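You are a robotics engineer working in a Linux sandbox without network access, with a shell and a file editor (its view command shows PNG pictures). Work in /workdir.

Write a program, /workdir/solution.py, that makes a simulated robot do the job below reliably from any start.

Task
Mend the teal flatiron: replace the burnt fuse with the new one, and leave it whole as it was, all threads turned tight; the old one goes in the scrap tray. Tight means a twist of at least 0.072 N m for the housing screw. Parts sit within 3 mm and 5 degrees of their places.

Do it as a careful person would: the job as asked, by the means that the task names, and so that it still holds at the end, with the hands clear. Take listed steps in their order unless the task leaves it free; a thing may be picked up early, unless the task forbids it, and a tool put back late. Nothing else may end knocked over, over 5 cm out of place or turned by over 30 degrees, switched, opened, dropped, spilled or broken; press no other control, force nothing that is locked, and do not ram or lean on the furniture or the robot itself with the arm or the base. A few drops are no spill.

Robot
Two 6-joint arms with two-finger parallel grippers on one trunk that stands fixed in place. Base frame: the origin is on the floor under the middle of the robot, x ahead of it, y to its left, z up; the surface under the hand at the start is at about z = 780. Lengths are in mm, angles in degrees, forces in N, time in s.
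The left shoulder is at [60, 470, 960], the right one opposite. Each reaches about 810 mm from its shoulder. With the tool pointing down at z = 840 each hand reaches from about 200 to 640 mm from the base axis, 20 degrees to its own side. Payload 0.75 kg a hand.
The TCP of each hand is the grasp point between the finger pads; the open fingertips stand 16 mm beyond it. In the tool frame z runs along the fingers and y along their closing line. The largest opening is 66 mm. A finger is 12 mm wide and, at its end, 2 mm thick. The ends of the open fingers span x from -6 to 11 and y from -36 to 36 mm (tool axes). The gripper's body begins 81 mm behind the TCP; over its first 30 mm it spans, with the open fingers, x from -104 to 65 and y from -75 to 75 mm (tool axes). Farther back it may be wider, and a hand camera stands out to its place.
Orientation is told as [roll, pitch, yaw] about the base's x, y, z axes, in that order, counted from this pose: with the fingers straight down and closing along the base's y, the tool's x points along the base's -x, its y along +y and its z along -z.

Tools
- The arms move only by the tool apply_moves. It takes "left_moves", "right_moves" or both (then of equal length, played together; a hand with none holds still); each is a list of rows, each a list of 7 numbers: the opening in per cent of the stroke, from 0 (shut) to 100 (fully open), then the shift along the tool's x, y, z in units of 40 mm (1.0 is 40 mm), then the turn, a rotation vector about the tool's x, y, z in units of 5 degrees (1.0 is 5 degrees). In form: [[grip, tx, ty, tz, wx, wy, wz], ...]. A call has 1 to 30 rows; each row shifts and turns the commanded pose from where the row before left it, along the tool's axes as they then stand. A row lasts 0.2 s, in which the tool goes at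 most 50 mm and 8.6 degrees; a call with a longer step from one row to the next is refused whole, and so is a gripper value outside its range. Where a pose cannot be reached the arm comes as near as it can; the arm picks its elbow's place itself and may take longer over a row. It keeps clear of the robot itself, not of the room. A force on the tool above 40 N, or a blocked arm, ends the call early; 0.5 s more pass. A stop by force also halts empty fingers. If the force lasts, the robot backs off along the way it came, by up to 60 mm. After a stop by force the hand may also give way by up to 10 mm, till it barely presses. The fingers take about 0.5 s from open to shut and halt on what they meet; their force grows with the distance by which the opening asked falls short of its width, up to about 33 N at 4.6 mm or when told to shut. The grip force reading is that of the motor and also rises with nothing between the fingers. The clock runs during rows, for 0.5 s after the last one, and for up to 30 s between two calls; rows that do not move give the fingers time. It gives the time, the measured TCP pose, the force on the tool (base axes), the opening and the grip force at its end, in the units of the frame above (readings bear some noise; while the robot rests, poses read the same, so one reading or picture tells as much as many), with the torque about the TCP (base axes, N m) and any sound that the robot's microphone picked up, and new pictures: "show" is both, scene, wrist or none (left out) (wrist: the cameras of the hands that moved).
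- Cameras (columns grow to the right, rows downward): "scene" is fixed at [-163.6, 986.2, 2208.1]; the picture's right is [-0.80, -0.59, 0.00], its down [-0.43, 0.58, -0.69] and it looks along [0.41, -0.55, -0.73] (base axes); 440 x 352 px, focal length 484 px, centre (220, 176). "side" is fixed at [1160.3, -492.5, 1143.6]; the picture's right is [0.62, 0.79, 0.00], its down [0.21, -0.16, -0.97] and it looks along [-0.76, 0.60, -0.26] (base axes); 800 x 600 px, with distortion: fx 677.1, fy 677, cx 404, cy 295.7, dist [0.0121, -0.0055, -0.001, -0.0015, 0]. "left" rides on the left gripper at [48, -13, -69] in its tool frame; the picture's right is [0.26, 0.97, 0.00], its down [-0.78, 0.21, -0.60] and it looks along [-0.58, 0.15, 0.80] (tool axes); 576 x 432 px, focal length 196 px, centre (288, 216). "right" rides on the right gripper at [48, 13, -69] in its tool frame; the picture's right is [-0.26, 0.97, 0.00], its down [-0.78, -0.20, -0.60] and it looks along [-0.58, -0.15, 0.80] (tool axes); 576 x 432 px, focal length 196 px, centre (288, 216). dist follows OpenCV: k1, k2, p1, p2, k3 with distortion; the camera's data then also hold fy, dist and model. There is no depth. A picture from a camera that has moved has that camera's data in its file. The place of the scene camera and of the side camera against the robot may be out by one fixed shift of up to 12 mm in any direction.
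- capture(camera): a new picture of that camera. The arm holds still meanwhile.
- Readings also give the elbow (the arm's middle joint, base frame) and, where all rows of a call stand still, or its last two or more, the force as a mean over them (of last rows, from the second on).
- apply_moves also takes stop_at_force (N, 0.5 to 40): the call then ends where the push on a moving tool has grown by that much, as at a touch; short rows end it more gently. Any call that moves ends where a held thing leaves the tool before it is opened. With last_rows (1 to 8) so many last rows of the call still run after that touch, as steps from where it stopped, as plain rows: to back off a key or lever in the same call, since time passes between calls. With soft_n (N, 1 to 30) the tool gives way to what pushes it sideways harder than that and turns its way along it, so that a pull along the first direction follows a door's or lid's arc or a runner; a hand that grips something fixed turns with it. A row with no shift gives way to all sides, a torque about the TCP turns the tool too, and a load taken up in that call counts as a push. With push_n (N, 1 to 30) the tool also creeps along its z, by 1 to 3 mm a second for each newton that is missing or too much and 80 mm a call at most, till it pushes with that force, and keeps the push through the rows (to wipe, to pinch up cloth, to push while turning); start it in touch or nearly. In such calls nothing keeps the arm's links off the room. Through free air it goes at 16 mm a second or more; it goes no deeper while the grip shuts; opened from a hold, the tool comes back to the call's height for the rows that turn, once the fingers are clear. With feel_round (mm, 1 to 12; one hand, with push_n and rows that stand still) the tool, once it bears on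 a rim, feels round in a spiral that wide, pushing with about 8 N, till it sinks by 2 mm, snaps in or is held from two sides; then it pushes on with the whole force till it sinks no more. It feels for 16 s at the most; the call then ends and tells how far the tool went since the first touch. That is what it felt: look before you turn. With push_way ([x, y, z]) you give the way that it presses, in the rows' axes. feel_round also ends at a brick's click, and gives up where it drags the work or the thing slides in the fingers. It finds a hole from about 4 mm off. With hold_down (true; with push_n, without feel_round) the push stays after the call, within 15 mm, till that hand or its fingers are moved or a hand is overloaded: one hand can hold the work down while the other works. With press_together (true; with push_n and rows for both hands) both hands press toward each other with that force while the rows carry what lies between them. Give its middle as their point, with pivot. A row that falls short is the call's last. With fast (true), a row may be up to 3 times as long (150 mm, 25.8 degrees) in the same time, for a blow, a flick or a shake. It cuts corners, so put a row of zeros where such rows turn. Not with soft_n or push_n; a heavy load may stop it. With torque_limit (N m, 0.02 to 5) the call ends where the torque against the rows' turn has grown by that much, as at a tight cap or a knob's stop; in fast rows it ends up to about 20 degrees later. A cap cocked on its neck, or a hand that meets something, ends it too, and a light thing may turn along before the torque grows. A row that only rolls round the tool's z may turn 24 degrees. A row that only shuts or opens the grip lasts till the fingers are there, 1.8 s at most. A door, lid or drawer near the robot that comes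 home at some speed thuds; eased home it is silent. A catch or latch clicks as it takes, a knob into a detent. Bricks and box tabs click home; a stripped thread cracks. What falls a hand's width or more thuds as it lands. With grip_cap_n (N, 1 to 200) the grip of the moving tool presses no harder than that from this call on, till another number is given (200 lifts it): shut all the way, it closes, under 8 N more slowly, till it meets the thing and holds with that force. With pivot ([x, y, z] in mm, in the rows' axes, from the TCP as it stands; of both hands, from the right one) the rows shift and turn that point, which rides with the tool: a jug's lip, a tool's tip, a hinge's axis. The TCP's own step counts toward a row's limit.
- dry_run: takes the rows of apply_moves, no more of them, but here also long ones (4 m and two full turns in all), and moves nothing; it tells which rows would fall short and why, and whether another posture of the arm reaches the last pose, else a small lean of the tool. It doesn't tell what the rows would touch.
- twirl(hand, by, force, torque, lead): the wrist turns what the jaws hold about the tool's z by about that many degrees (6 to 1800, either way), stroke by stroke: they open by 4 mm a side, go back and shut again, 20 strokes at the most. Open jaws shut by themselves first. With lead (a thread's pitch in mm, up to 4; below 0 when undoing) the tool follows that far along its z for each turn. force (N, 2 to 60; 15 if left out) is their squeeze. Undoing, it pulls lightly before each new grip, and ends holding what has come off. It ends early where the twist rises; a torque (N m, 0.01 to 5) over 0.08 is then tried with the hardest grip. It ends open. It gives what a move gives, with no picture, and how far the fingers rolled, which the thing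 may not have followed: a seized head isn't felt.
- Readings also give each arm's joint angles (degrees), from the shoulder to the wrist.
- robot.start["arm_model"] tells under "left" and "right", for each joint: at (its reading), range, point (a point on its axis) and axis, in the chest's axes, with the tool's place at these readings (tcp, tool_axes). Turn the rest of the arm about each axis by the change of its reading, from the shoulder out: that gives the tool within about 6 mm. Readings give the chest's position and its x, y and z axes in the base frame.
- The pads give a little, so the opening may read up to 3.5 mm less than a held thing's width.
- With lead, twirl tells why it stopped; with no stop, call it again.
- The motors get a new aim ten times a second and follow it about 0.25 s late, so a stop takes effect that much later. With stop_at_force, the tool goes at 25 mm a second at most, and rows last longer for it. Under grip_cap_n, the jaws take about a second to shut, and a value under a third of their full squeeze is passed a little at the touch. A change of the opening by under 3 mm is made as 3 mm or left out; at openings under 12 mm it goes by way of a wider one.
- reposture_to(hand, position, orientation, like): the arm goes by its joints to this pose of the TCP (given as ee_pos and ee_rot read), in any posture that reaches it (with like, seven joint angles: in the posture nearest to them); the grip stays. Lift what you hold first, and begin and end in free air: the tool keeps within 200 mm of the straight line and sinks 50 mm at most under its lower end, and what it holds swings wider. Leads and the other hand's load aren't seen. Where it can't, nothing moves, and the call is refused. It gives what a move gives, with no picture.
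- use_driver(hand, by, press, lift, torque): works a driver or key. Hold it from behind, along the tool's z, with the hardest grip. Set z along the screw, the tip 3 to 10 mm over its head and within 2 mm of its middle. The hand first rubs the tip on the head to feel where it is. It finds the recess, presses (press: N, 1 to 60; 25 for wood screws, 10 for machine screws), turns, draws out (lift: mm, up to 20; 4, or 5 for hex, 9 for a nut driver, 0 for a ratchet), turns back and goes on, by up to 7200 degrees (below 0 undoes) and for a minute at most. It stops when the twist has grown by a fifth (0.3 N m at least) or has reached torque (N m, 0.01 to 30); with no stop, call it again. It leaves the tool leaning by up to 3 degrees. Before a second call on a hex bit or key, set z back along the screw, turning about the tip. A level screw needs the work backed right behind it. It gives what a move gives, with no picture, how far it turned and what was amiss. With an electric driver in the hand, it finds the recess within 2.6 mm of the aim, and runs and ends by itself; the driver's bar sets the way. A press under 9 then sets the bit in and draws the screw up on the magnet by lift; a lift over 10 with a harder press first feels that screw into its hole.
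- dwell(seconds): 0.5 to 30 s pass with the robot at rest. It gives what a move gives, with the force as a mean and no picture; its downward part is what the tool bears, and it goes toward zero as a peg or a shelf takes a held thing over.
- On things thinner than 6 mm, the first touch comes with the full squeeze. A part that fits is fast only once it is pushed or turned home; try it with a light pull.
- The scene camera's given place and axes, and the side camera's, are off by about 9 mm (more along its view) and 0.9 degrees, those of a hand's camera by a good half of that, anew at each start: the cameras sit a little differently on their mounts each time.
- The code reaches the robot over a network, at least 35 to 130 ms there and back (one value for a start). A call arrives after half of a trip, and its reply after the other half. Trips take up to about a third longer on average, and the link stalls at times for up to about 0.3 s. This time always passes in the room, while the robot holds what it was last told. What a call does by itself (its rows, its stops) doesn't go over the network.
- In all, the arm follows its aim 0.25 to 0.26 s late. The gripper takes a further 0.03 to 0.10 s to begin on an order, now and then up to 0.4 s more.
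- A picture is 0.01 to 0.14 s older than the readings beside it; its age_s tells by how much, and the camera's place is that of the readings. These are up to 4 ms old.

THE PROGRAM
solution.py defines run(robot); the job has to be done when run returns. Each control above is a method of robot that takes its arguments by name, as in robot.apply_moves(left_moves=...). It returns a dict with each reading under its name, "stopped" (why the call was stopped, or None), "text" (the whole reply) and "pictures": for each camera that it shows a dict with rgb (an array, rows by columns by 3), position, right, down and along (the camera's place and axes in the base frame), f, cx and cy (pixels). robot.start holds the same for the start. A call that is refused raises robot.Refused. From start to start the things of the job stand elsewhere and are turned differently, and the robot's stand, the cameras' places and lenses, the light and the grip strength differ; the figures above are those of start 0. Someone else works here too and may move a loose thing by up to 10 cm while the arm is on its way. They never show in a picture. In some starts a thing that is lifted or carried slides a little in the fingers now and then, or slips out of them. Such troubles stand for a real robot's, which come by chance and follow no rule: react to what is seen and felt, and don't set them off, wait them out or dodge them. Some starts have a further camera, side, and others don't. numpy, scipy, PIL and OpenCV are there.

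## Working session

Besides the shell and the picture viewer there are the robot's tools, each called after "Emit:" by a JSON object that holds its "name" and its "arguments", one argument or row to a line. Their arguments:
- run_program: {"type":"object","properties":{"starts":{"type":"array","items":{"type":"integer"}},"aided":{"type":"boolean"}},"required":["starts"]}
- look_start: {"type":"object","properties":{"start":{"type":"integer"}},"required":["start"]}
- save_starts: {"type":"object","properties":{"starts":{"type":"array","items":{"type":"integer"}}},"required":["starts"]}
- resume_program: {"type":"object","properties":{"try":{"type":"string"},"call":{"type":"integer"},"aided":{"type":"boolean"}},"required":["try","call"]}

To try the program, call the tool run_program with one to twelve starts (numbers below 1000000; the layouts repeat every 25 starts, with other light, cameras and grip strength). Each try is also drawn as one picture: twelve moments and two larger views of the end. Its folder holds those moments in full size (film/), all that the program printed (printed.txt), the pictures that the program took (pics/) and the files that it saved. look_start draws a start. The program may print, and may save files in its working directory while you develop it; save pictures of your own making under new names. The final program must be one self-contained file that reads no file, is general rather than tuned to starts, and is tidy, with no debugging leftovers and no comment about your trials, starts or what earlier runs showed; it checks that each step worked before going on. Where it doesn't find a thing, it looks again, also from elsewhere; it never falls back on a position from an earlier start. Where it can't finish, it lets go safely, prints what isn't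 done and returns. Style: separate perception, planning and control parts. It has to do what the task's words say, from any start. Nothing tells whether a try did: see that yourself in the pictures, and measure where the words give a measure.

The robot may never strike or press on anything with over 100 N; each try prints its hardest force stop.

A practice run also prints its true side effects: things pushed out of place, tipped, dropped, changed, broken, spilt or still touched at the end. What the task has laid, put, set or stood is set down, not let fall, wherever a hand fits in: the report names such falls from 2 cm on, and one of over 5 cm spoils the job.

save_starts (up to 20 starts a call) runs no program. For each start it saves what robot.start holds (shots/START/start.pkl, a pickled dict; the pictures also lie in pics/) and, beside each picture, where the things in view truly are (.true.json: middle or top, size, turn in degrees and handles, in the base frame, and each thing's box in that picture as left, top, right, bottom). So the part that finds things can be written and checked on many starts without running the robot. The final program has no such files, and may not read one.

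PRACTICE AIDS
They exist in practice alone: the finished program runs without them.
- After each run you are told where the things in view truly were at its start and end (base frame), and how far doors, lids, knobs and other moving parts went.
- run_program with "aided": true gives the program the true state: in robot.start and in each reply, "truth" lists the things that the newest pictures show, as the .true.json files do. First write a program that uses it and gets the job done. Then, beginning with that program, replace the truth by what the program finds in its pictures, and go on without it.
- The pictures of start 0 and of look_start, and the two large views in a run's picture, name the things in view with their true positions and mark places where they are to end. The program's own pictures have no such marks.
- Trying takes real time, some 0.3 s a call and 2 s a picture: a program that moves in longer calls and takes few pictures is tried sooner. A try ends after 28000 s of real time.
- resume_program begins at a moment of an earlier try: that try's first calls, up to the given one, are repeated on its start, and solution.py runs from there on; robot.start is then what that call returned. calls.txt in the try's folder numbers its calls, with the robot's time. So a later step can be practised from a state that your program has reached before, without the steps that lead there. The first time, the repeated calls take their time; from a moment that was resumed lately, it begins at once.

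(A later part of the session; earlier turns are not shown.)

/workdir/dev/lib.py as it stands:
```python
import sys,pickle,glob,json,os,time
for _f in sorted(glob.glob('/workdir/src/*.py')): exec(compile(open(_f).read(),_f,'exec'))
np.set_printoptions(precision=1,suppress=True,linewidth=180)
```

```bash
cd /workdir; cat src/a_geometry.py src/b_calib.py src/c_shapes.py; cat dev/trace.py; cat dev/e46.py; cat dev/build.sh
```

```text
import contextlib
import itertools
from collections import namedtuple

import cv2
import numpy as np
from scipy import ndimage
from scipy.interpolate import CubicSpline
from scipy.spatial import ConvexHull
from scipy.spatial.transform import Rotation

UP = np.array([0.0, 0.0, 1.0])
TOOL_DOWN = np.diag([-1.0, 1.0, -1.0])


def unit(v):
    return v / (np.linalg.norm(v, axis=-1, keepdims=True) + 1e-12)


def turn(vector):
    """Rotation matrix of a rotation vector given in degrees."""
    return cv2.Rodrigues(np.radians(np.asarray(vector, float)))[0]


def turn_of(matrix):
    """Rotation vector, in degrees, of a rotation matrix."""
    return Rotation.from_matrix(matrix[:3, :3]).as_rotvec(degrees=True)


def frame(position=(0, 0, 0), rotation=None):
    pose = np.eye(4)
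    pose[:3, 3] = position
    if rotation is not None:
        pose[:3, :3] = rotation
    return pose


def inverse(pose):
    return frame(-pose[:3, :3].T @ pose[:3, 3], pose[:3, :3].T)


def apply(pose, points):
    return np.asarray(points, float) @ pose[:3, :3].T + pose[:3, 3]


def shifted(pose, shift):
    return frame(shift) @ pose


def raised(pose, height):
    return shifted(pose, (0, 0, height))


def blend(a, b, share):
    """The pose that lies the given share of the way from a to b."""
    return frame(a[:3, 3] + share * (b[:3, 3] - a[:3, 3]),
                 a[:3, :3] @ turn(share * turn_of(a[:3, :3].T @ b[:3, :3])))


def offset(a, b):
    """Shift (mm) and turn (degrees) that lead from pose a to pose b, in base axes."""
    return np.r_[b[:3, 3] - a[:3, 3], turn_of(b[:3, :3] @ a[:3, :3].T)]


def heading(pose):
    return float(np.degrees(np.arctan2(pose[1, 0], pose[0, 0])))


def wrap(angle, period=360.0):
    return (angle + period / 2) % period - period / 2


def pose_of_reading(position, roll_pitch_yaw):
    return frame(position, Rotation.from_euler("xyz", roll_pitch_yaw, degrees=True).as_matrix() @ TOOL_DOWN)


class Chain:
    """Kinematics of one arm. Joints in degrees: swing, shoulder, elbow, twist, wrist, roll."""

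    USED = [0, 1, 3, 4, 5, 6]
    FLANGE = np.array([[0.0, 0.0, 1.0], [0.0, 1.0, 0.0], [-1.0, 0.0, 0.0]])

    def __init__(self, model, chest):
        points = np.array(model["point"]) + chest
        mirror = np.sign(model["axis"][0][2])
        self.signs = np.array([mirror, 1, 1, mirror, 1, mirror])
        self.shoulder = points[1]
        self.upper = np.linalg.norm(points[3] - points[1])
        self.fore = np.linalg.norm(points[5] - points[3])
        self.hand = np.linalg.norm(np.array(model["tcp"]) + chest - points[5])
        self.crank = 90 - model["at"][1] - np.degrees(np.arcsin((points[3] - points[1])[2] / self.upper))
        limits = np.sort(np.array(model["range"])[self.USED] * self.signs[:, None], axis=1)
        self.low, self.high = limits[:, 0], limits[:, 1]

    def joints_of(self, angles):
        return np.array(angles)[self.USED] * self.signs

    def forward(self, q, jacobian=False):
        """Tool pose, and if wanted its motion (mm, degrees) for one degree of each joint."""
        swing = turn([0, 0, q[0]])
        elbow = self.shoulder + swing @ turn([0, q[1] + self.crank, 0])[:, 2] * self.upper
        fore = swing @ turn([0, q[1] + q[2] - 90, 0])
        wrist = elbow + fore[:, 0] * self.fore
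        hand = fore @ turn([q[3], 0, 0]) @ turn([0, q[4], 0])
        pose = frame(wrist + hand[:, 0] * self.hand, hand @ turn([q[5], 0, 0]) @ self.FLANGE)
        if not jacobian:
            return pose
        axes = np.array([UP, swing[:, 1], swing[:, 1], fore[:, 0], hand[:, 1], hand[:, 0]])
        arms = pose[:3, 3] - np.array([self.shoulder, self.shoulder, elbow, wrist, wrist, wrist])
        return pose, np.vstack([np.radians(np.cross(axes, arms)).T, axes.T])

    def stretch(self, pose):
        """Distance of the wrist from the shoulder when the tool has this pose."""
        return np.linalg.norm(pose[:3, 3] - pose[:3, 2] * self.hand - self.shoulder)

    def solve(self, pose):
        """Elbow-up joints for a pose; the arm is fully stretched if the pose is too far."""
        wrist = pose[:3, 3] - pose[:3, 2] * self.hand - self.shoulder
        span = np.linalg.norm(wrist)
        bend = np.arccos(np.clip((span ** 2 - self.upper ** 2 - self.fore ** 2) / (2 * self.upper * self.fore), -1, 1))
        rise = np.arcsin(wrist[2] / span) + np.arctan2(self.fore * np.sin(bend), self.upper + self.fore * np.cos(bend))
        q = np.array([np.degrees(np.arctan2(wrist[1], wrist[0])), 90 - np.degrees(rise) - self.crank,
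                      np.degrees(bend) + self.crank, 0, 0, 0])
        rest = (turn([0, 0, q[0]]) @ turn([0, q[1] + q[2] - 90, 0])).T @ pose[:3, :3] @ self.FLANGE.T
        q[3:] = np.degrees([np.arctan2(rest[1, 0], -rest[2, 0]), np.arccos(np.clip(rest[0, 0], -1, 1)),
                            np.arctan2(rest[0, 1], rest[0, 2])])
        return q


class Calibration:
    """Maps an arm's joint readings to the true poses of its tool and camera.

    Values: joint offsets (6), sag of four joints under gravity (4), shift (3) and tilt (2) of the
    arm's foot, shift (3) and turn (3) of the camera on its mount.
    """

    SPREAD = np.array([2.0] * 3 + [2.5] * 3 + [0.4] * 4 + [7.0] * 3 + [0.7] * 2 + [4.0] * 3 + [0.4] * 3)

    def __init__(self, chain, mount):
        self.chain = chain
        self.mount = mount
        self.values = np.zeros(len(self.SPREAD))

    def _errors(self, q, values):
        errors = values[:6].copy()
        errors[1:5] += values[6:10] * self.chain.forward(q, True)[1][2, 1:5] / np.radians(500.0)
        return errors

    def _foot(self, values):
        pivot = self.chain.shoulder
        return frame(pivot + values[10:13], turn([values[13], values[14], 0])) @ frame(-pivot)

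    def camera_in_tool(self, values=None):
        values = self.values if values is None else values
        return frame(values[15:18], turn(values[18:21])) @ self.mount

    def tool(self, q, values=None):
        values = self.values if values is None else values
        return self._foot(values) @ self.chain.forward(q + self._errors(q, values))

    def camera(self, q, values=None):
        return self.tool(q, values) @ self.camera_in_tool(values)

    def stretch(self, pose):
        return self.chain.stretch(inverse(self._foot(self.values)) @ pose)

    def joints(self, pose):
        """The joint readings at which the tool truly has this pose."""
        true = self.chain.solve(inverse(self._foot(self.values)) @ pose)
        return true - self._errors(true - self.values[:6], self.values)


class Solid:
    """A convex piece of a thing. A crisp one is measured by its outline, and by its creases if they show."""

    def __init__(self, colour, *corners, crisp=True, creases=True):
        self.colour, self.crisp, self.creases = colour, crisp, creases
        self.corners = np.vstack(corners)
        self.middle = (self.corners.min(0) + self.corners.max(0)) / 2
        self.radius = np.linalg.norm(self.corners - self.middle, axis=1).max()
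        self.hull = ConvexHull(self.corners)
        self.planes = np.unique(self.hull.equations.round(5), axis=0)

    def edges(self, spacing):
        """Points along the edges, the edges' directions there and the planes of the two faces that meet."""
        hull = self.hull
        face, slot = np.nonzero(hull.neighbors > np.arange(len(hull.neighbors))[:, None])
        sides = hull.equations[np.c_[face, hull.neighbors[face, slot]]]
        first, second = (self.corners[hull.simplices[face, (slot + k) % 3]] for k in (1, 2))
        lengths = np.linalg.norm(second - first, axis=1)
        bent = np.sum(sides[:, 0, :3] * sides[:, 1, :3], axis=1) < 0.99999
        counts = np.maximum(lengths / spacing, 1).astype(int) * (bent & (lengths > 0.6))
        edge = np.repeat(np.arange(len(face)), counts)
        share = (np.arange(len(edge)) - (np.cumsum(counts) - counts)[edge] + 0.5) / counts[edge]
        return first[edge] + (second - first)[edge] * share[:, None], unit(second - first)[edge], sides[edge]


class Shape:
    """A rigid part made of solids, with points along its edges to measure it by and to keep clear of."""

    def __init__(self, *solids):
        self.solids = solids
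        self.corners = np.vstack([solid.corners for solid in solids])
        edges = [solid.edges(2.5) for solid in solids]
        points, self.tangents, self.sides = (np.vstack(each) for each in zip(*edges))
        counts = [len(each[0]) for each in edges]
        self.points, self.crisp = points, np.repeat([solid.crisp for solid in solids], counts)
        self.sharp = (np.repeat([solid.creases for solid in solids], counts)
                      & (np.sum(self.sides[:, 0, :3] * self.sides[:, 1, :3], axis=1) < 0.45))
        self.low, self.high = self.corners.min(0), self.corners.max(0)
        self.skin = points[np.unique(points // 6, axis=0, return_index=True)[1]]


PAINT = 0.1


def box(xs, ys, zs):
    ys = ys if np.ndim(ys) else (-ys, ys)
    return np.array(list(itertools.product(xs, ys, zs)), float)


def rod(x, y, radius, zs):
    angles = np.linspace(0, 2 * np.pi, 16, endpoint=False)
    return np.vstack([np.c_[x + radius * np.cos(angles), y + radius * np.sin(angles), np.full(16, z)] for z in zs])


def mark(x, y, radius, z):
    return rod(x, y, radius, (z, z + PAINT))


def layer(xs, widths, zs, between=(0, 1), inner=None):
    """Corners of a boat-shaped layer, from its half widths at even steps along x."""
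    shares = np.linspace(*between, 15 if between == (0, 1) else 6)
    x = xs[0] + shares * (xs[1] - xs[0])
    y = CubicSpline(np.linspace(0, 1, len(widths)), widths)(shares)
    other = -y if inner is None else np.full(len(y), inner)
    return np.vstack([np.c_[x, side, np.full(len(x), z)] for z in zs for side in (y, other)])


def rounded(xs, half_width, radius, zs):
    return np.vstack([rod(x, y, radius, zs) for x in (xs[0] + radius, xs[1] - radius)
                      for y in (radius - half_width, half_width - radius)])


def mirrored(corners):
    return corners * (1, -1, 1)


WOOD, TEAL, WHITE, RED = (165, 153, 125), (50, 135, 135), (215, 208, 198), (185, 65, 62)
BLACK, BLUE, STEEL, BRASS = (60, 62, 72), (165, 190, 195), (150, 148, 143), (150, 120, 45)
DARK, SOOT, PINK, BROWN = (36, 36, 36), (55, 45, 38), (185, 105, 90), (150, 115, 80)

# All parts of the iron are given where they sit in it: x toward its nose, z up from the job board.
SCREWS = {"rear": -107.9, "nose": 81}
NEEDLE_X, FUSE_X = 54.1, -70.8
FLOOR, POST_TOP, SKIRT_TOP, BOX_TOP, TANK_TOP, DECK, HANDLE_TOP = 12.9, 58.2, 29.8, 43.9, 55.0, 62.0, 133.3

BOARD = Shape(Solid(WOOD, box((-403.1, 377.2), (-219.9, 100.0), (-11.4, 0))))


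def holder_walls(inner=(6.3, 18.3), outer=(8.5, 20.3), top=15.0):
    for side in (1, -1):
        yield box((FUSE_X + side * inner[0], FUSE_X + side * outer[0]), outer[1], (FLOOR, top))
        yield box((FUSE_X - outer[0], FUSE_X + outer[0]), (side * inner[1], side * outer[1]), (FLOOR, top))


def fuse_piece(ys):
    half = 6.2
    return box((FUSE_X - half, FUSE_X + half), ys, (FLOOR, 23.9))


SOLEPLATE = Shape(
    Solid(STEEL, layer((-113.3, 111.5), (47.4, 51.7, 51.1, 44.3, 28.4, 3.5), (0, 6.8)), creases=False),
    Solid(STEEL, layer((-108.0, 98.0), (40.0, 45.0, 44.5, 39.0, 25.0, 2.0), (0, FLOOR)), crisp=False),
    Solid(PINK, box((6.9,), 35.6, (FLOOR, FLOOR + PAINT)), box((69.9,), 13.9, (FLOOR, FLOOR + PAINT))),
    Solid(BRASS, rod(NEEDLE_X, 0, 7.1, (FLOOR, 18.5))),
    *(Solid(BRASS, mark(-95.9, side * 28.5, 3.4, 19.0)) for side in (1, -1)),
    *(Solid(BRASS, wall, creases=False) for wall in holder_walls()),
    *(Solid(STEEL, rod(x, 0, 4.9, (FLOOR, POST_TOP)), creases=False) for x in SCREWS.values()),
    *(Solid(DARK, mark(x, 0, 2.8, POST_TOP)) for x in SCREWS.values()),
    Solid(DARK, box((-140.7, -123.6), 29.8, (7.0, 19.7)), creases=False),
    Solid(STEEL, box((-134.0, -131.9), 12.0, (19, 38.0))))

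FUSE_END, FUSE_CAP = 18.1, 12.5
BURNT_FUSE = Shape(Solid(SOOT, fuse_piece(FUSE_END), creases=False))
NEW_FUSE = Shape(
    Solid(WHITE, fuse_piece(FUSE_CAP)),
    *(Solid(BRASS, fuse_piece((side * FUSE_CAP, side * FUSE_END)), creases=False) for side in (1, -1)))

SKIRT = Shape(
    Solid(BLACK, layer((-123.6, 124.9), (54.9, 60.2, 60.0, 51.9, 33.4, 3.6), (SKIRT_TOP,)),
          layer((-123.4, 125.2), (55.0, 59.8, 59.9, 51.5, 32.5, 3.3), (6.2,))),
    Solid(BLACK, box((-42.8, 7.2), 14.0, (SKIRT_TOP,)), box((-43.5, 5.2), 12.1, (BOX_TOP,))),
    Solid(DARK, mark(-8.0, 0, 7.0, BOX_TOP)),
    Solid(DARK, box((-34.0, -26.0), 7.0, (BOX_TOP, BOX_TOP + PAINT))),
    Solid(DARK, mark(NEEDLE_X, 0, 4.4, SKIRT_TOP)))


def tank_layer(between, inner=None):
    return layer((-95.6, 68.8), (47.2, 49.4, 49.1, 45.5, 37.3, 24.3), (SKIRT_TOP, TANK_TOP), between, inner)


TANK_OPENING, TANK_SLOT = (31.4 / 100, 62.9 / 100), 15.0
TANK = Shape(
    Solid(BLUE, tank_layer((0, TANK_OPENING[0]))),
    Solid(BLUE, tank_layer((TANK_OPENING[1], 1))),
    Solid(BLUE, tank_layer(TANK_OPENING, TANK_SLOT)),
    Solid(BLUE, mirrored(tank_layer(TANK_OPENING, TANK_SLOT))),
    Solid(RED, rod(NEEDLE_X, 0, 7.9, (TANK_TOP, TANK_TOP + 1))),
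    Solid(BLACK, mark(NEEDLE_X, 0, 4, TANK_TOP + 1), crisp=False))

HOUSING = Shape(
    Solid(TEAL, layer((-122.5, 122.4), (53.2, 58.6, 58.4, 50.6, 32.7, 3.8), (29.5,)),
          layer((-119.5, 118.5), (49.8, 55.0, 54.6, 46.9, 29.3, 2.1), (59.3,)),
          layer((-115.4, 111.0), (44.3, 49.6, 51.7, 43.8, 24.9, 0.1), (DECK,))),
    Solid(TEAL, rounded((-91, 38), 42, 16, (61,)), rounded((-90, 36), 37, 18, (75,)), crisp=False),
    Solid(WHITE, rounded((-89, 34), 34, 20, (76,)), rounded((-88, 26), 16, 11, (113,)), crisp=False),
    Solid(TEAL, rounded((-88, 26), 16, 11, (113,)), rounded((-87, 24), 13, 10, (123,)), crisp=False),
    Solid(TEAL, rounded((-88.1, -40), 14.1, 6.8, (122.7,)), rod(10.2, 0, 14.4, (122.8,)),
          rounded((-87.7, -40), 14.6, 9.4, (125.9,)), rod(6.2, 0, 14.8, (126.0,)),
          rounded((-85.7, -40), 13.8, 10.7, (130.0,)), rod(1.7, 0, 13.9, (130.6,)),
          rounded((-76.3, -40), 10.0, 7.4, (133.4,)), rod(0.1, 0, 9.9, (133.2,)), creases=False))

HANDLE = Shape(*HOUSING.solids[1:])

NEEDLE = Shape(Solid(RED, rod(NEEDLE_X, 0, 10.9, (61.4, 80.8)), rod(NEEDLE_X, 0, 9.1, (81.7,))))

LOOSE_NEEDLE = Shape(Solid(RED, rod(NEEDLE_X, 0, 3, (16, DECK)), crisp=False),
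                     Solid(RED, rod(NEEDLE_X, 0, 12, (DECK, 88)), crisp=False))

HEEL_FACES = -140.4, -126.4
HEEL = Shape(
    Solid(WHITE, box(HEEL_FACES, 42.6, (18.8,)), box(HEEL_FACES, 44.8, (26.4,)), box(HEEL_FACES, 44.5, (42.9,)),
          box(HEEL_FACES, 35.4, (95.8,)), box(HEEL_FACES, 30.1, (102.3,)), box(HEEL_FACES, 22.9, (104.3,))),
    Solid(WHITE, box((-130, -93.3), 29.9, (62.4, 70.9))),
    Solid(DARK, mark(85.0, 0, 8.0, HEEL_FACES[0] - PAINT)[:, ::-1]))

HEADS = {end: Shape(Solid(STEEL, rod(x, 0, 3.9, (DECK, 65.2)), creases=False))
         for end, x in SCREWS.items()}

TRAY_FLOOR, TRAY_RIM = 4.0, rounded((-48.8, 48.8), 38.6, 6.1, (0, 20.6))
TRAY = Shape(Solid(RED, rounded((-48.8, 48.8), 38.6, 6.1, (0, TRAY_FLOOR)), creases=False),
             *(Solid(RED, TRAY_RIM[side * TRAY_RIM[:, axis] > inner], creases=False)
               for side in (1, -1) for axis, inner in enumerate((44.7, 34.5))))

# The finger on the tool's +y side when the hand is shut.
FINGER_WAIST = box((-14.3, 15.9), (3.6, 17.7), (-20,))
FINGER = Shape(
    Solid(DARK, box((-1.5, 8.4), (0.2, 1.9), (16.7,)), FINGER_WAIST, creases=False),
    Solid(DARK, FINGER_WAIST, box((-20, 21), (1, 26), (-36,)), box((-28, 28), (1, 29), (-58, -78)), crisp=False))
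PALM = Shape(Solid(DARK, box((-104, 65), 80, (-76, -210))), Solid(DARK, box((38, 62), 30, (-61, -76))))

# Room that one hand leaves round the other.
OTHER_HAND = Shape(Solid(DARK, box((-12, 19), 12, (20,)), box((-44, 44), 45, (-60,))),
                   Solid(DARK, box((-122, 83), 98, (-56, -230))))

# Room that the hands stay out of without looking: behind the board, and while travelling close over it.
BACKDROP = Shape(Solid(DARK, box((-500, 500), (-400, -245), (-12, 260))))
ODDS_AND_ENDS = Shape(Solid(DARK, box((-500, 500), (-400, 200), (-12, 24))))


# ---- development trace (not part of the final program) ----
import re, pickle, builtins, time, traceback, os, copy
np.set_printoptions(precision=1, suppress=True, linewidth=220)
_logf = open('log.txt', 'w'); _D = [0]; _J = [None]; _N = [0]; _CALLS = [0]; _T = [0.0]
def log(*a): builtins.print('%6.1f %4d' % (_T[0], _CALLS[0]), ' ' * _D[0] + ' '.join(str(x) for x in a), file=_logf, flush=True)
def _p(pose):
    return '%s y%.1f t%.1f' % (pose[:3, 3], heading(pose), np.degrees(np.arccos(min(abs(pose[2, 2]), 1))))
def _s(a):
    if isinstance(a, Arm): return a.side
    if isinstance(a, Part): return a.name
    if isinstance(a, Thing): return 'iron' if SOLEPLATE in a.shapes else 'tray' if TRAY in a.shapes else 'thing'
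    if isinstance(a, Grip): return 'grip(%s lean %s w %s hd %.0f)' % (a.arm.side, a.lean, a.hold.width, heading(a.pose))
    if isinstance(a, Move): return 'move(%s -> %s)' % (_s(a.grip), _p(a.pose))
    if isinstance(a, Stance): return 'stance(%s %s lean %s to %s sw %s)' % (a.arm.side, *a[1:])
    if isinstance(a, View): return 'v%d' % getattr(a, 'n', -1)
    if isinstance(a, np.ndarray) and a.shape == (4, 4): return _p(a)
    if isinstance(a, (list, tuple)): return '[' + ','.join(_s(x) for x in a[:4]) + ('..' if len(a) > 4 else '') + ']'
    if isinstance(a, (float, np.floating)): return '%.2f' % a
    return str(a)
def _wrap(cls, name, after=None, before=True):
    f = getattr(cls, name, None)
    if f is None: return
    def g(self, *a, **k):
        if before: log('>' + name, *map(_s, a))
        _D[0] += 1; t = time.process_time()
        try: r = f(self, *a, **k)
        finally: _D[0] -= 1
        if after:
            x = after(self, a, r); t = time.process_time() - t
            log('<' + name, x, '(cpu %.1f)' % t if t > 1.5 else '')
        return r
    setattr(cls, name, g)
def _arm(A, T=None):
    o = A.reply
    return '%s %s F%s tz %.3f gap %.1f' % (A.pose[:3, 3], '' if T is None else 'e%s' % offset(T, A.pose), A.force, np.dot(o[A.side + '_ft_torque'], A.pose[:3, 2]), A.gap)
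_take = Arm.take; _SEEN = {}
def _take2(self, reply):
    _take(self, reply); _T[0] = reply['time_s']
    x = [l for l in reply['text'].splitlines() if 'heard' in l]
    for l in reply['text'].splitlines():
        key = re.sub(r'[-0-9., \[\]]+', '#', l)[:60]; _SEEN[key] = _SEEN.get(key, 0) + 1
        if not re.match(r'(time_s|left_|right_|chest|truth|heard)', l) and _SEEN[key] < 6: log('TEXT', l[:260])
    if x or reply['stopped']: log('!!', x, (reply['stopped'] or '')[:160], 'F', self.force)
Arm.take = _take2
_CENTRES = {'skirt': (0, 0, 26), 'tank': (-15, 0, 42.5), 'housing': (-1, 0, 82), 'heel rest': (-117, 0, 64), 'soleplate': (-15, 0, 30), 'new fuse': (-72, 0, 19.5), 'burnt fuse': (-72, 0, 19.5)}
class _Counted:
    def __init__(self, robot): self._r = robot; self.start = robot.start; self.Refused = robot.Refused; self.last = None
    def __getattr__(self, n):
        f = getattr(self._r, n)
        def g(*a, **k):
            if time.time() - _W > _LIMIT: raise _Done()
            _CALLS[0] += 1; r = f(*a, **k); self.last = r; return r
        return g
_view = Arm.view
VIEWS = []
def _shapes(thing): return [next((n for n, v in globals().items() if v is s), None) or next('HEADS.' + e for e, v in HEADS.items() if v is s) for s in thing.shapes]
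def _view2(self):
    v = _view(self); v.n = _N[0]; _N[0] += 1
    truth = self.robot.last.get('truth') or []; J = _J[0]
    d = dict(side=self.side, q=self.q.copy(), gap=self.gap, values=self.calibration.values.copy(), mount=self.calibration.mount, gains=self.gains.copy(), truth=truth,
             pic={k: x for k, x in self.picture.items() if k != 'rgb'}, iron=(_shapes(J.iron), J.iron.pose.copy()), board=J.bench.board.pose.copy(),
             loose=[(t.name, _shapes(t), t.pose.copy()) for t in J.bench.loose], held=J.held and J.held.name, t=_T[0], call=_CALLS[0])
    VIEWS.append(d); pickle.dump((self.robot.start['arm_model'], VIEWS), open('views.pkl', 'wb'))
    if _SAVE_PICS: cv2.imwrite('v%03d.png' % v.n, self.picture['rgb'][..., ::-1])
    out = []
    for t in truth:
        key = next((k for k in ('soleplate', 'screw', 'needle') if k in t['name'] and 'driver' not in t['name']), None) or next((p.name for p in J.bench.loose if p.name in t['name']), None)
        if key and 'centre' in t and _LAST.get((key, round(t['centre'][1] / 60))) != (t['centre'], t.get('yaw'), t.get('tilt')):
            _LAST[key, round(t['centre'][1] / 60)] = (t['centre'], t.get('yaw'), t.get('tilt')); out.append('%s %s y%s t%s' % (key, [round(x) for x in t['centre']], t.get('yaw'), t.get('tilt')))
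    log('VIEW', v.n, self.side, '| '.join(out))
    return v
_LIMIT = 5400; _W = time.time(); _LAST = {}; _SAVE_PICS = False
Arm.view = _view2
_Sighting = Bench.sighting
def _sighting(self, thing, views, spread, pose=None, **o):
    s = _Sighting(self, thing, views, spread, pose, **o); ref = thing.pose if pose is None else pose
    if not _QUIET[0]: log('sight', _s(thing), 'q%.2f n%d' % (s.quality, s.count), 'd', np.r_[apply(s.pose, thing.middle) - apply(ref, thing.middle), offset(ref, s.pose)[3:]], 'sd', s.doubt)
    return s
Bench.sighting = _sighting; _QUIET = [0]
_seek = Bench.seek
def _seek2(self, thing, *a, **k):
    _QUIET[0] += 1
    try: r = _seek(self, thing, *a, **k)
    finally: _QUIET[0] -= 1
    log('seek', _s(thing), r, *( (thing.place, 'y%.1f' % heading(thing.pose)) if r else ())); return r
Bench.seek = _seek2
for _n in 'search pick set_down release insert stand_over turn_screw lost close_on bring draw_out stand_up'.split(): _wrap(Job, _n)
_wrap(Job, 'travel', lambda s, a, r: _s(a[0]) + ' ' + _arm(a[0], a[1]), False)
_wrap(Job, 'locate', lambda s, a, r: '%s %s %s' % (_s(a[0]), a[0].place, _p(a[0].pose)), False)
_wrap(Job, 'calibrate', lambda s, a, r: '%s %s iron %s board %s' % (a[0].side, a[0].calibration.values, _p(s.iron.pose), _p(s.bench.board.pose)))
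_wrap(Job, 'ready', lambda s, a, r: _arm(a[0].arm, a[1]), False)
_wrap(Job, 'needle_hangs', lambda s, a, r: r, False)
_wrap(Arm, 'thread', lambda s, a, r: '%s focus e%s' % (_arm(s, a[0]), -s.error(a[0], a[1])), False)
for _n in ('stands_out', 'resists'): _wrap(Job, _n, lambda s, a, r: '%s %s turned %.2f' % (a[1:], r, s.out[a[0].end]), False)
_wrap(Job, 'pick', lambda s, a, r: _arm(a[1].arm), False)
_wrap(Job, 'back_off', lambda s, a, r: _arm(a[0]), False)
for _n in ('parking', 'carry', 'stance'): _wrap(Planner, _n, lambda s, a, r: _s(r), False)
_wrap(Arm, 'settle', lambda s, a, r: _arm(s, a[0]) + (' focus e%s' % -s.error(a[0], a[4]) if len(a) > 4 else ''), False)
_wrap(Arm, 'sink', lambda s, a, r: _s(r) + ' ' + _arm(s, a[0]), False)
for _n in ('grip', 'press', 'strokes', 'shift'): _wrap(Arm, _n, lambda s, a, r: _s(a) + ' ' + _arm(s), False)
_fh = find_head
def find_head(view, place, *a):
    r = _fh(view, place, *a); log('head', r if r is None else (r - place)[:2], 'in tool', r if r is None else apply(inverse(view.tool), r)); return r
_resync = Arm.resync
def _resync2(self):
    q, c, p = self.q.copy(), self.command.copy(), self.pose; _resync(self); d = offset(p, self.pose)
    if np.abs(d).max() > 1.5 or np.abs(c - self.idle).max() > 2.5 or (c == self.command).all(): log('resync', self.side, 'lead was', c - q, 'moved', d, 'REFUSED' * bool((c == self.command).all()))
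Arm.resync = _resync2
_wrap(Job, 'weigh_up', lambda s, a, r: '%s F%s' % (offset(s._g0, s.grip.pose), s.grip.arm.force), False); _wu = Job.weigh_up
def _wu2(self): self._g0 = self.grip.pose; return _wu(self)
Job.weigh_up = _wu2
_cand = candidates
def candidates(*a, **k):
    r = _cand(*a, **k)
    if not _QUIET[0]: log('cands', ['%.2f %s' % (s, apply(p, a[1].middle)[:2].round()) for s, p in r])
    return r
MOVES = []; _play = Arm.play
def _play2(self, commands, rest=1, **o):
    q0, c0 = self.q.copy(), self.command.copy(); r = _play(self, commands, rest, **o)
    MOVES.append((_CALLS[0], self.side, q0, c0, len(commands), self.q.copy(), self.command.copy(), self.force.copy(), _AIM[0])); _AIM[0] = None
    if len(MOVES) % 20 == 0: pickle.dump(MOVES, open('moves.pkl', 'wb'))
    return r
Arm.play = _play2; _nudge = Arm.nudge; _AIM = [None]
def _nudge2(self, target, *a, **k):
    _AIM[0] = self.calibration.joints(target); return _nudge(self, target, *a, **k)
Arm.nudge = _nudge2
for _c in (Mishap, Stuck):
    def _init(self, *a): Exception.__init__(self, *a); log('**', type(self).__name__, *a)
    _c.__init__ = _init
_steps = Job.steps
class _Done(BaseException): pass
def _steps2(self):
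    def one(name, f):
        def g():
            if _UNTIL and _UNTIL in name: raise _Done()
            log('==', name, 'wall %.0f' % (time.time() - _W)); return f()
        return name, g
    return [one(*s) for s in _steps(self)]
Job.steps = _steps2; _UNTIL = None
def run(robot):
    global _W
    _W = time.time()
    job = _J[0] = Job(_Counted(robot))
    m = re.search(r'start(\d+)', os.getcwd()); job.n = int(m.group(1)) if m else int(sum(robot.start['left_ee_pos']) * 10); log('cwd', os.getcwd(), job.n)
    try: job.run()
    except _Done: pass
    except Exception: log(traceback.format_exc()); print(traceback.format_exc()[-500:])
    log('== end wall %.0f' % (time.time() - _W))

def run(robot):
    _J[0]=Job(_Counted(robot)); A=_J[0].arms[1]; A.resync(); np.set_printoptions(precision=2)
    goal=np.array([30.,24,41,16,71,114]); q0=A.q.copy()
    A.opening=13.5; A.follow(list(np.linspace(q0,goal,30))); A.resync()
    def test(name,f,n=12):
        A.resync(); Q=[];F=[];P=[]; t=_T[0]
        try:
            for k in range(n): f(k); Q.append(A.q.copy()); F.append(A.force[0]); P.append(A.pose[2,3])
        except robot.Refused as e: log(name,'refused',e); return
        Q=np.array(Q); log(name.ljust(16),'dt %.1f'%((_T[0]-t)/n),'sd',Q.std(0)[:5],'Fsd %.1f'%np.std(F),'z',(np.array(P)-P[0]).round(1))
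    row=lambda g,r=0:[g,0,0,0,0,0,r]
    S=lambda k:45*(-1)**k
    test('roll2',lambda k:A.send([row(13.5,S(k)/2)]*2+[row(13.5)]))
    test('fast2',lambda k:A.send([row(13.5,S(k)/2)]*2+[row(13.5)],fast=True))
    test('fast1',lambda k:A.send([row(13.5,S(k))]+[row(13.5)],fast=True))
    test('still',lambda k:A.send([row(13.5)]*3))
    test('dwell',lambda k:A.take(A.robot.dwell(seconds=1)))
    st=lambda n:([row(13.5)]+[row(13.5,-45/n)]*n+[row(13.5),row(5.5)]+[row(5.5,45/n)]*n+[row(5.5)])
    test('fast strokes',lambda k:A.send(st(2)*3,fast=True))
    test('strokes',lambda k:A.send(st(2)*3))
    test('torque strokes',lambda k:A.send(st(2)*3,torque_limit=3))
    def tw(k):
        A.take(A.robot.twirl(hand='right',by=S(k),force=10))
    test('twirl',tw)
#!/bin/bash
# build.sh [extra dev files...]: solution.py = src/*.py + extras
cd /workdir; cat src/*.py "$@" > solution.py; python3 -m py_compile solution.py && wc -l solution.py
```

```bash
cd /workdir; cp -r src bak/06; cat dev/rv.py; cat dev/tr.py; cat dev/ed.py; ls runs | tail -50 | tr '\n' ' '
```

```text
"""load the views of a run: V=load('054_start30'); V[k].bench is the belief just before that view"""
exec(open('/workdir/dev/lib.py').read())
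sys.path.insert(0,'/workdir/dev')
def _shape(n): return HEADS[n[6:]] if n.startswith('HEADS.') else globals()[n]
class Views:
    def __init__(s,run):
        s.dir=glob.glob('/workdir/runs/'+run)[0] if not run.startswith('/') else run
        s.model,s.D=pickle.load(open(s.dir+'/views.pkl','rb'))
        s.files=[f for f in sorted(glob.glob(s.dir+'/pics/*.png'),key=lambda f:int(f.split('/')[-1].split('_')[0])) if not f.split('/')[-1].startswith('000')] or sorted(glob.glob(s.dir+'/v*.png'))
    def __len__(s): return len(s.D)
    def __getitem__(s,k):
        d=s.D[k]; c=Calibration(Chain(s.model[d['side']],np.array([0,0,960.])),d['mount']); c.values=d['values']
        raw=cv2.imread(s.files[k])[...,::-1].copy(); v=View(dict(d['pic'],rgb=raw),c,d['q'],d['gap']); v.develop(d['gains']); v.raw=raw; v.name='%s v%d'%(s.dir.split('start')[-1],k); v.d=d; v.truth=d['truth']
        B=v.bench=Bench(Thing([_shape(n) for n in d['iron'][0]],d['iron'][1],'iron')); B.board.pose=d['board']; B.loose=[Thing([_shape(n) for n in sh],p,nm) for nm,sh,p in d['loose']]
        v.balance(B.board,B.others()); return v
    def true(s,k,name): return [t for t in s.D[k]['truth'] if name in t['name']]
load=Views
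def draw(view,outlines=(),s=2,crop=None,gam=.8,label='',r=.8):
    im=cv2.resize(np.clip(view.rgb,0,255).astype(np.uint8),None,fx=s,fy=s,interpolation=cv2.INTER_CUBIC); im=(255*(im/255.)**gam).astype(np.uint8)
    for o,P in outlines:
        for a,w,e in zip(view.project(apply(P,o.points)),o.weights,o.misses(P)):
            if abs(a).max()<3000: cv2.circle(im,(int((a[0]*s-.5)*8),int((a[1]*s-.5)*8)),int(8*r),(0,255,0) if w>.3 and abs(e)<1.2 else (255,0,255),-1,cv2.LINE_AA,3)
    if crop is not None: im=im[int(crop[1]*s):int(crop[3]*s),int(crop[0]*s):int(crop[2]*s)].copy()
    cv2.putText(im,view.name+' '+label,(3,12),0,.45,(255,255,0),1,cv2.LINE_AA); return im
def show(v,thing=None,spread=Bench.LYING,**k):
    thing=thing or v.bench.iron; S=v.bench.sighting(thing,[v],spread)
    return draw(v,[(S.outlines[0],S.pose)],label='q%.2f n%d'%(S.quality,S.count),**k)
def around(v,p,w=60,h=45):
    u=np.clip(v.project(np.array(p,float)),(w,h),v.size-(w,h)).astype(int); return (u[0]-w,u[1]-h,u[0]+w,u[1]+h)
def sheet(ims,cols=2,out='/workdir/v/m.png'):
    h=max(i.shape[0] for i in ims); w=max(i.shape[1] for i in ims); ims=[np.pad(i,((0,h-i.shape[0]),(0,w-i.shape[1]),(0,0))) for i in ims]; ims+=[ims[0]*0]*(-len(ims)%cols)
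    cv2.imwrite(out,np.vstack([np.hstack(ims[i:i+cols]) for i in range(0,len(ims),cols)])[...,::-1])
"""true states over a run: tr.py run name-substrings [from_t to_t]"""
import sys,pickle,numpy as np
run=sys.argv[1]; keys=sys.argv[2].split(','); t0,t1=(float(sys.argv[3]),float(sys.argv[4])) if len(sys.argv)>3 else (0,1e9)
D=pickle.load(open('/workdir/runs/'+run+'/views.pkl','rb'))[1]; last={}
for k,v in enumerate(D):
    if not t0<=v['t']<=t1: continue
    out=[]
    for t in v['truth']:
        if any(s in t['name'] for s in keys) and 'centre' in t and 'driver' not in t['name']:
            s='%s %s y%s t%s'%(t['name'].split()[-1],[round(x) for x in t['centre']],t.get('yaw'),t.get('tilt'))
            if s not in last.get(t['name'],[])[-2:]: out.append(s)
            last.setdefault(t['name'],[]).append(s)
    if out: print('v%d %.0f %s'%(k,v['t'],v['held'] or ''),' | '.join(out))
def edit(p,*pairs):
    s=open(p).read()
    for a,b in pairs:
        assert s.count(a)==1,(p,a[:60],s.count(a)); s=s.replace(a,b)
    open(p,'w').write(s)
def between(p,a,b,new):
    s=open(p).read(); assert s.count(a)==1,(a,s.count(a)); i=s.index(a); j=s.index(b,i+1); open(p,'w').write(s[:i]+new+s[j:])
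049_start5 050_start5 051_start5 052_start5 053_start5 054_start25 054_start26 054_start30 054_start33 054_start37 054_start42 055_start50 055_start51 055_start52 055_start53 055_start54 055_start55 055_start58 055_start60 055_start62 055_start66 055_start67 055_start72 056_start55 057_start100 057_start101 057_start102 057_start103 057_start104 057_start105 057_start108 057_start110 057_start112 057_start116 057_start117 057_start122 058_start125 058_start126 058_start127 058_start128 058_start129 058_start130 058_start133 058_start135 058_start137 058_start142 058_start147 058_start148 059_start142 060_start142 
```

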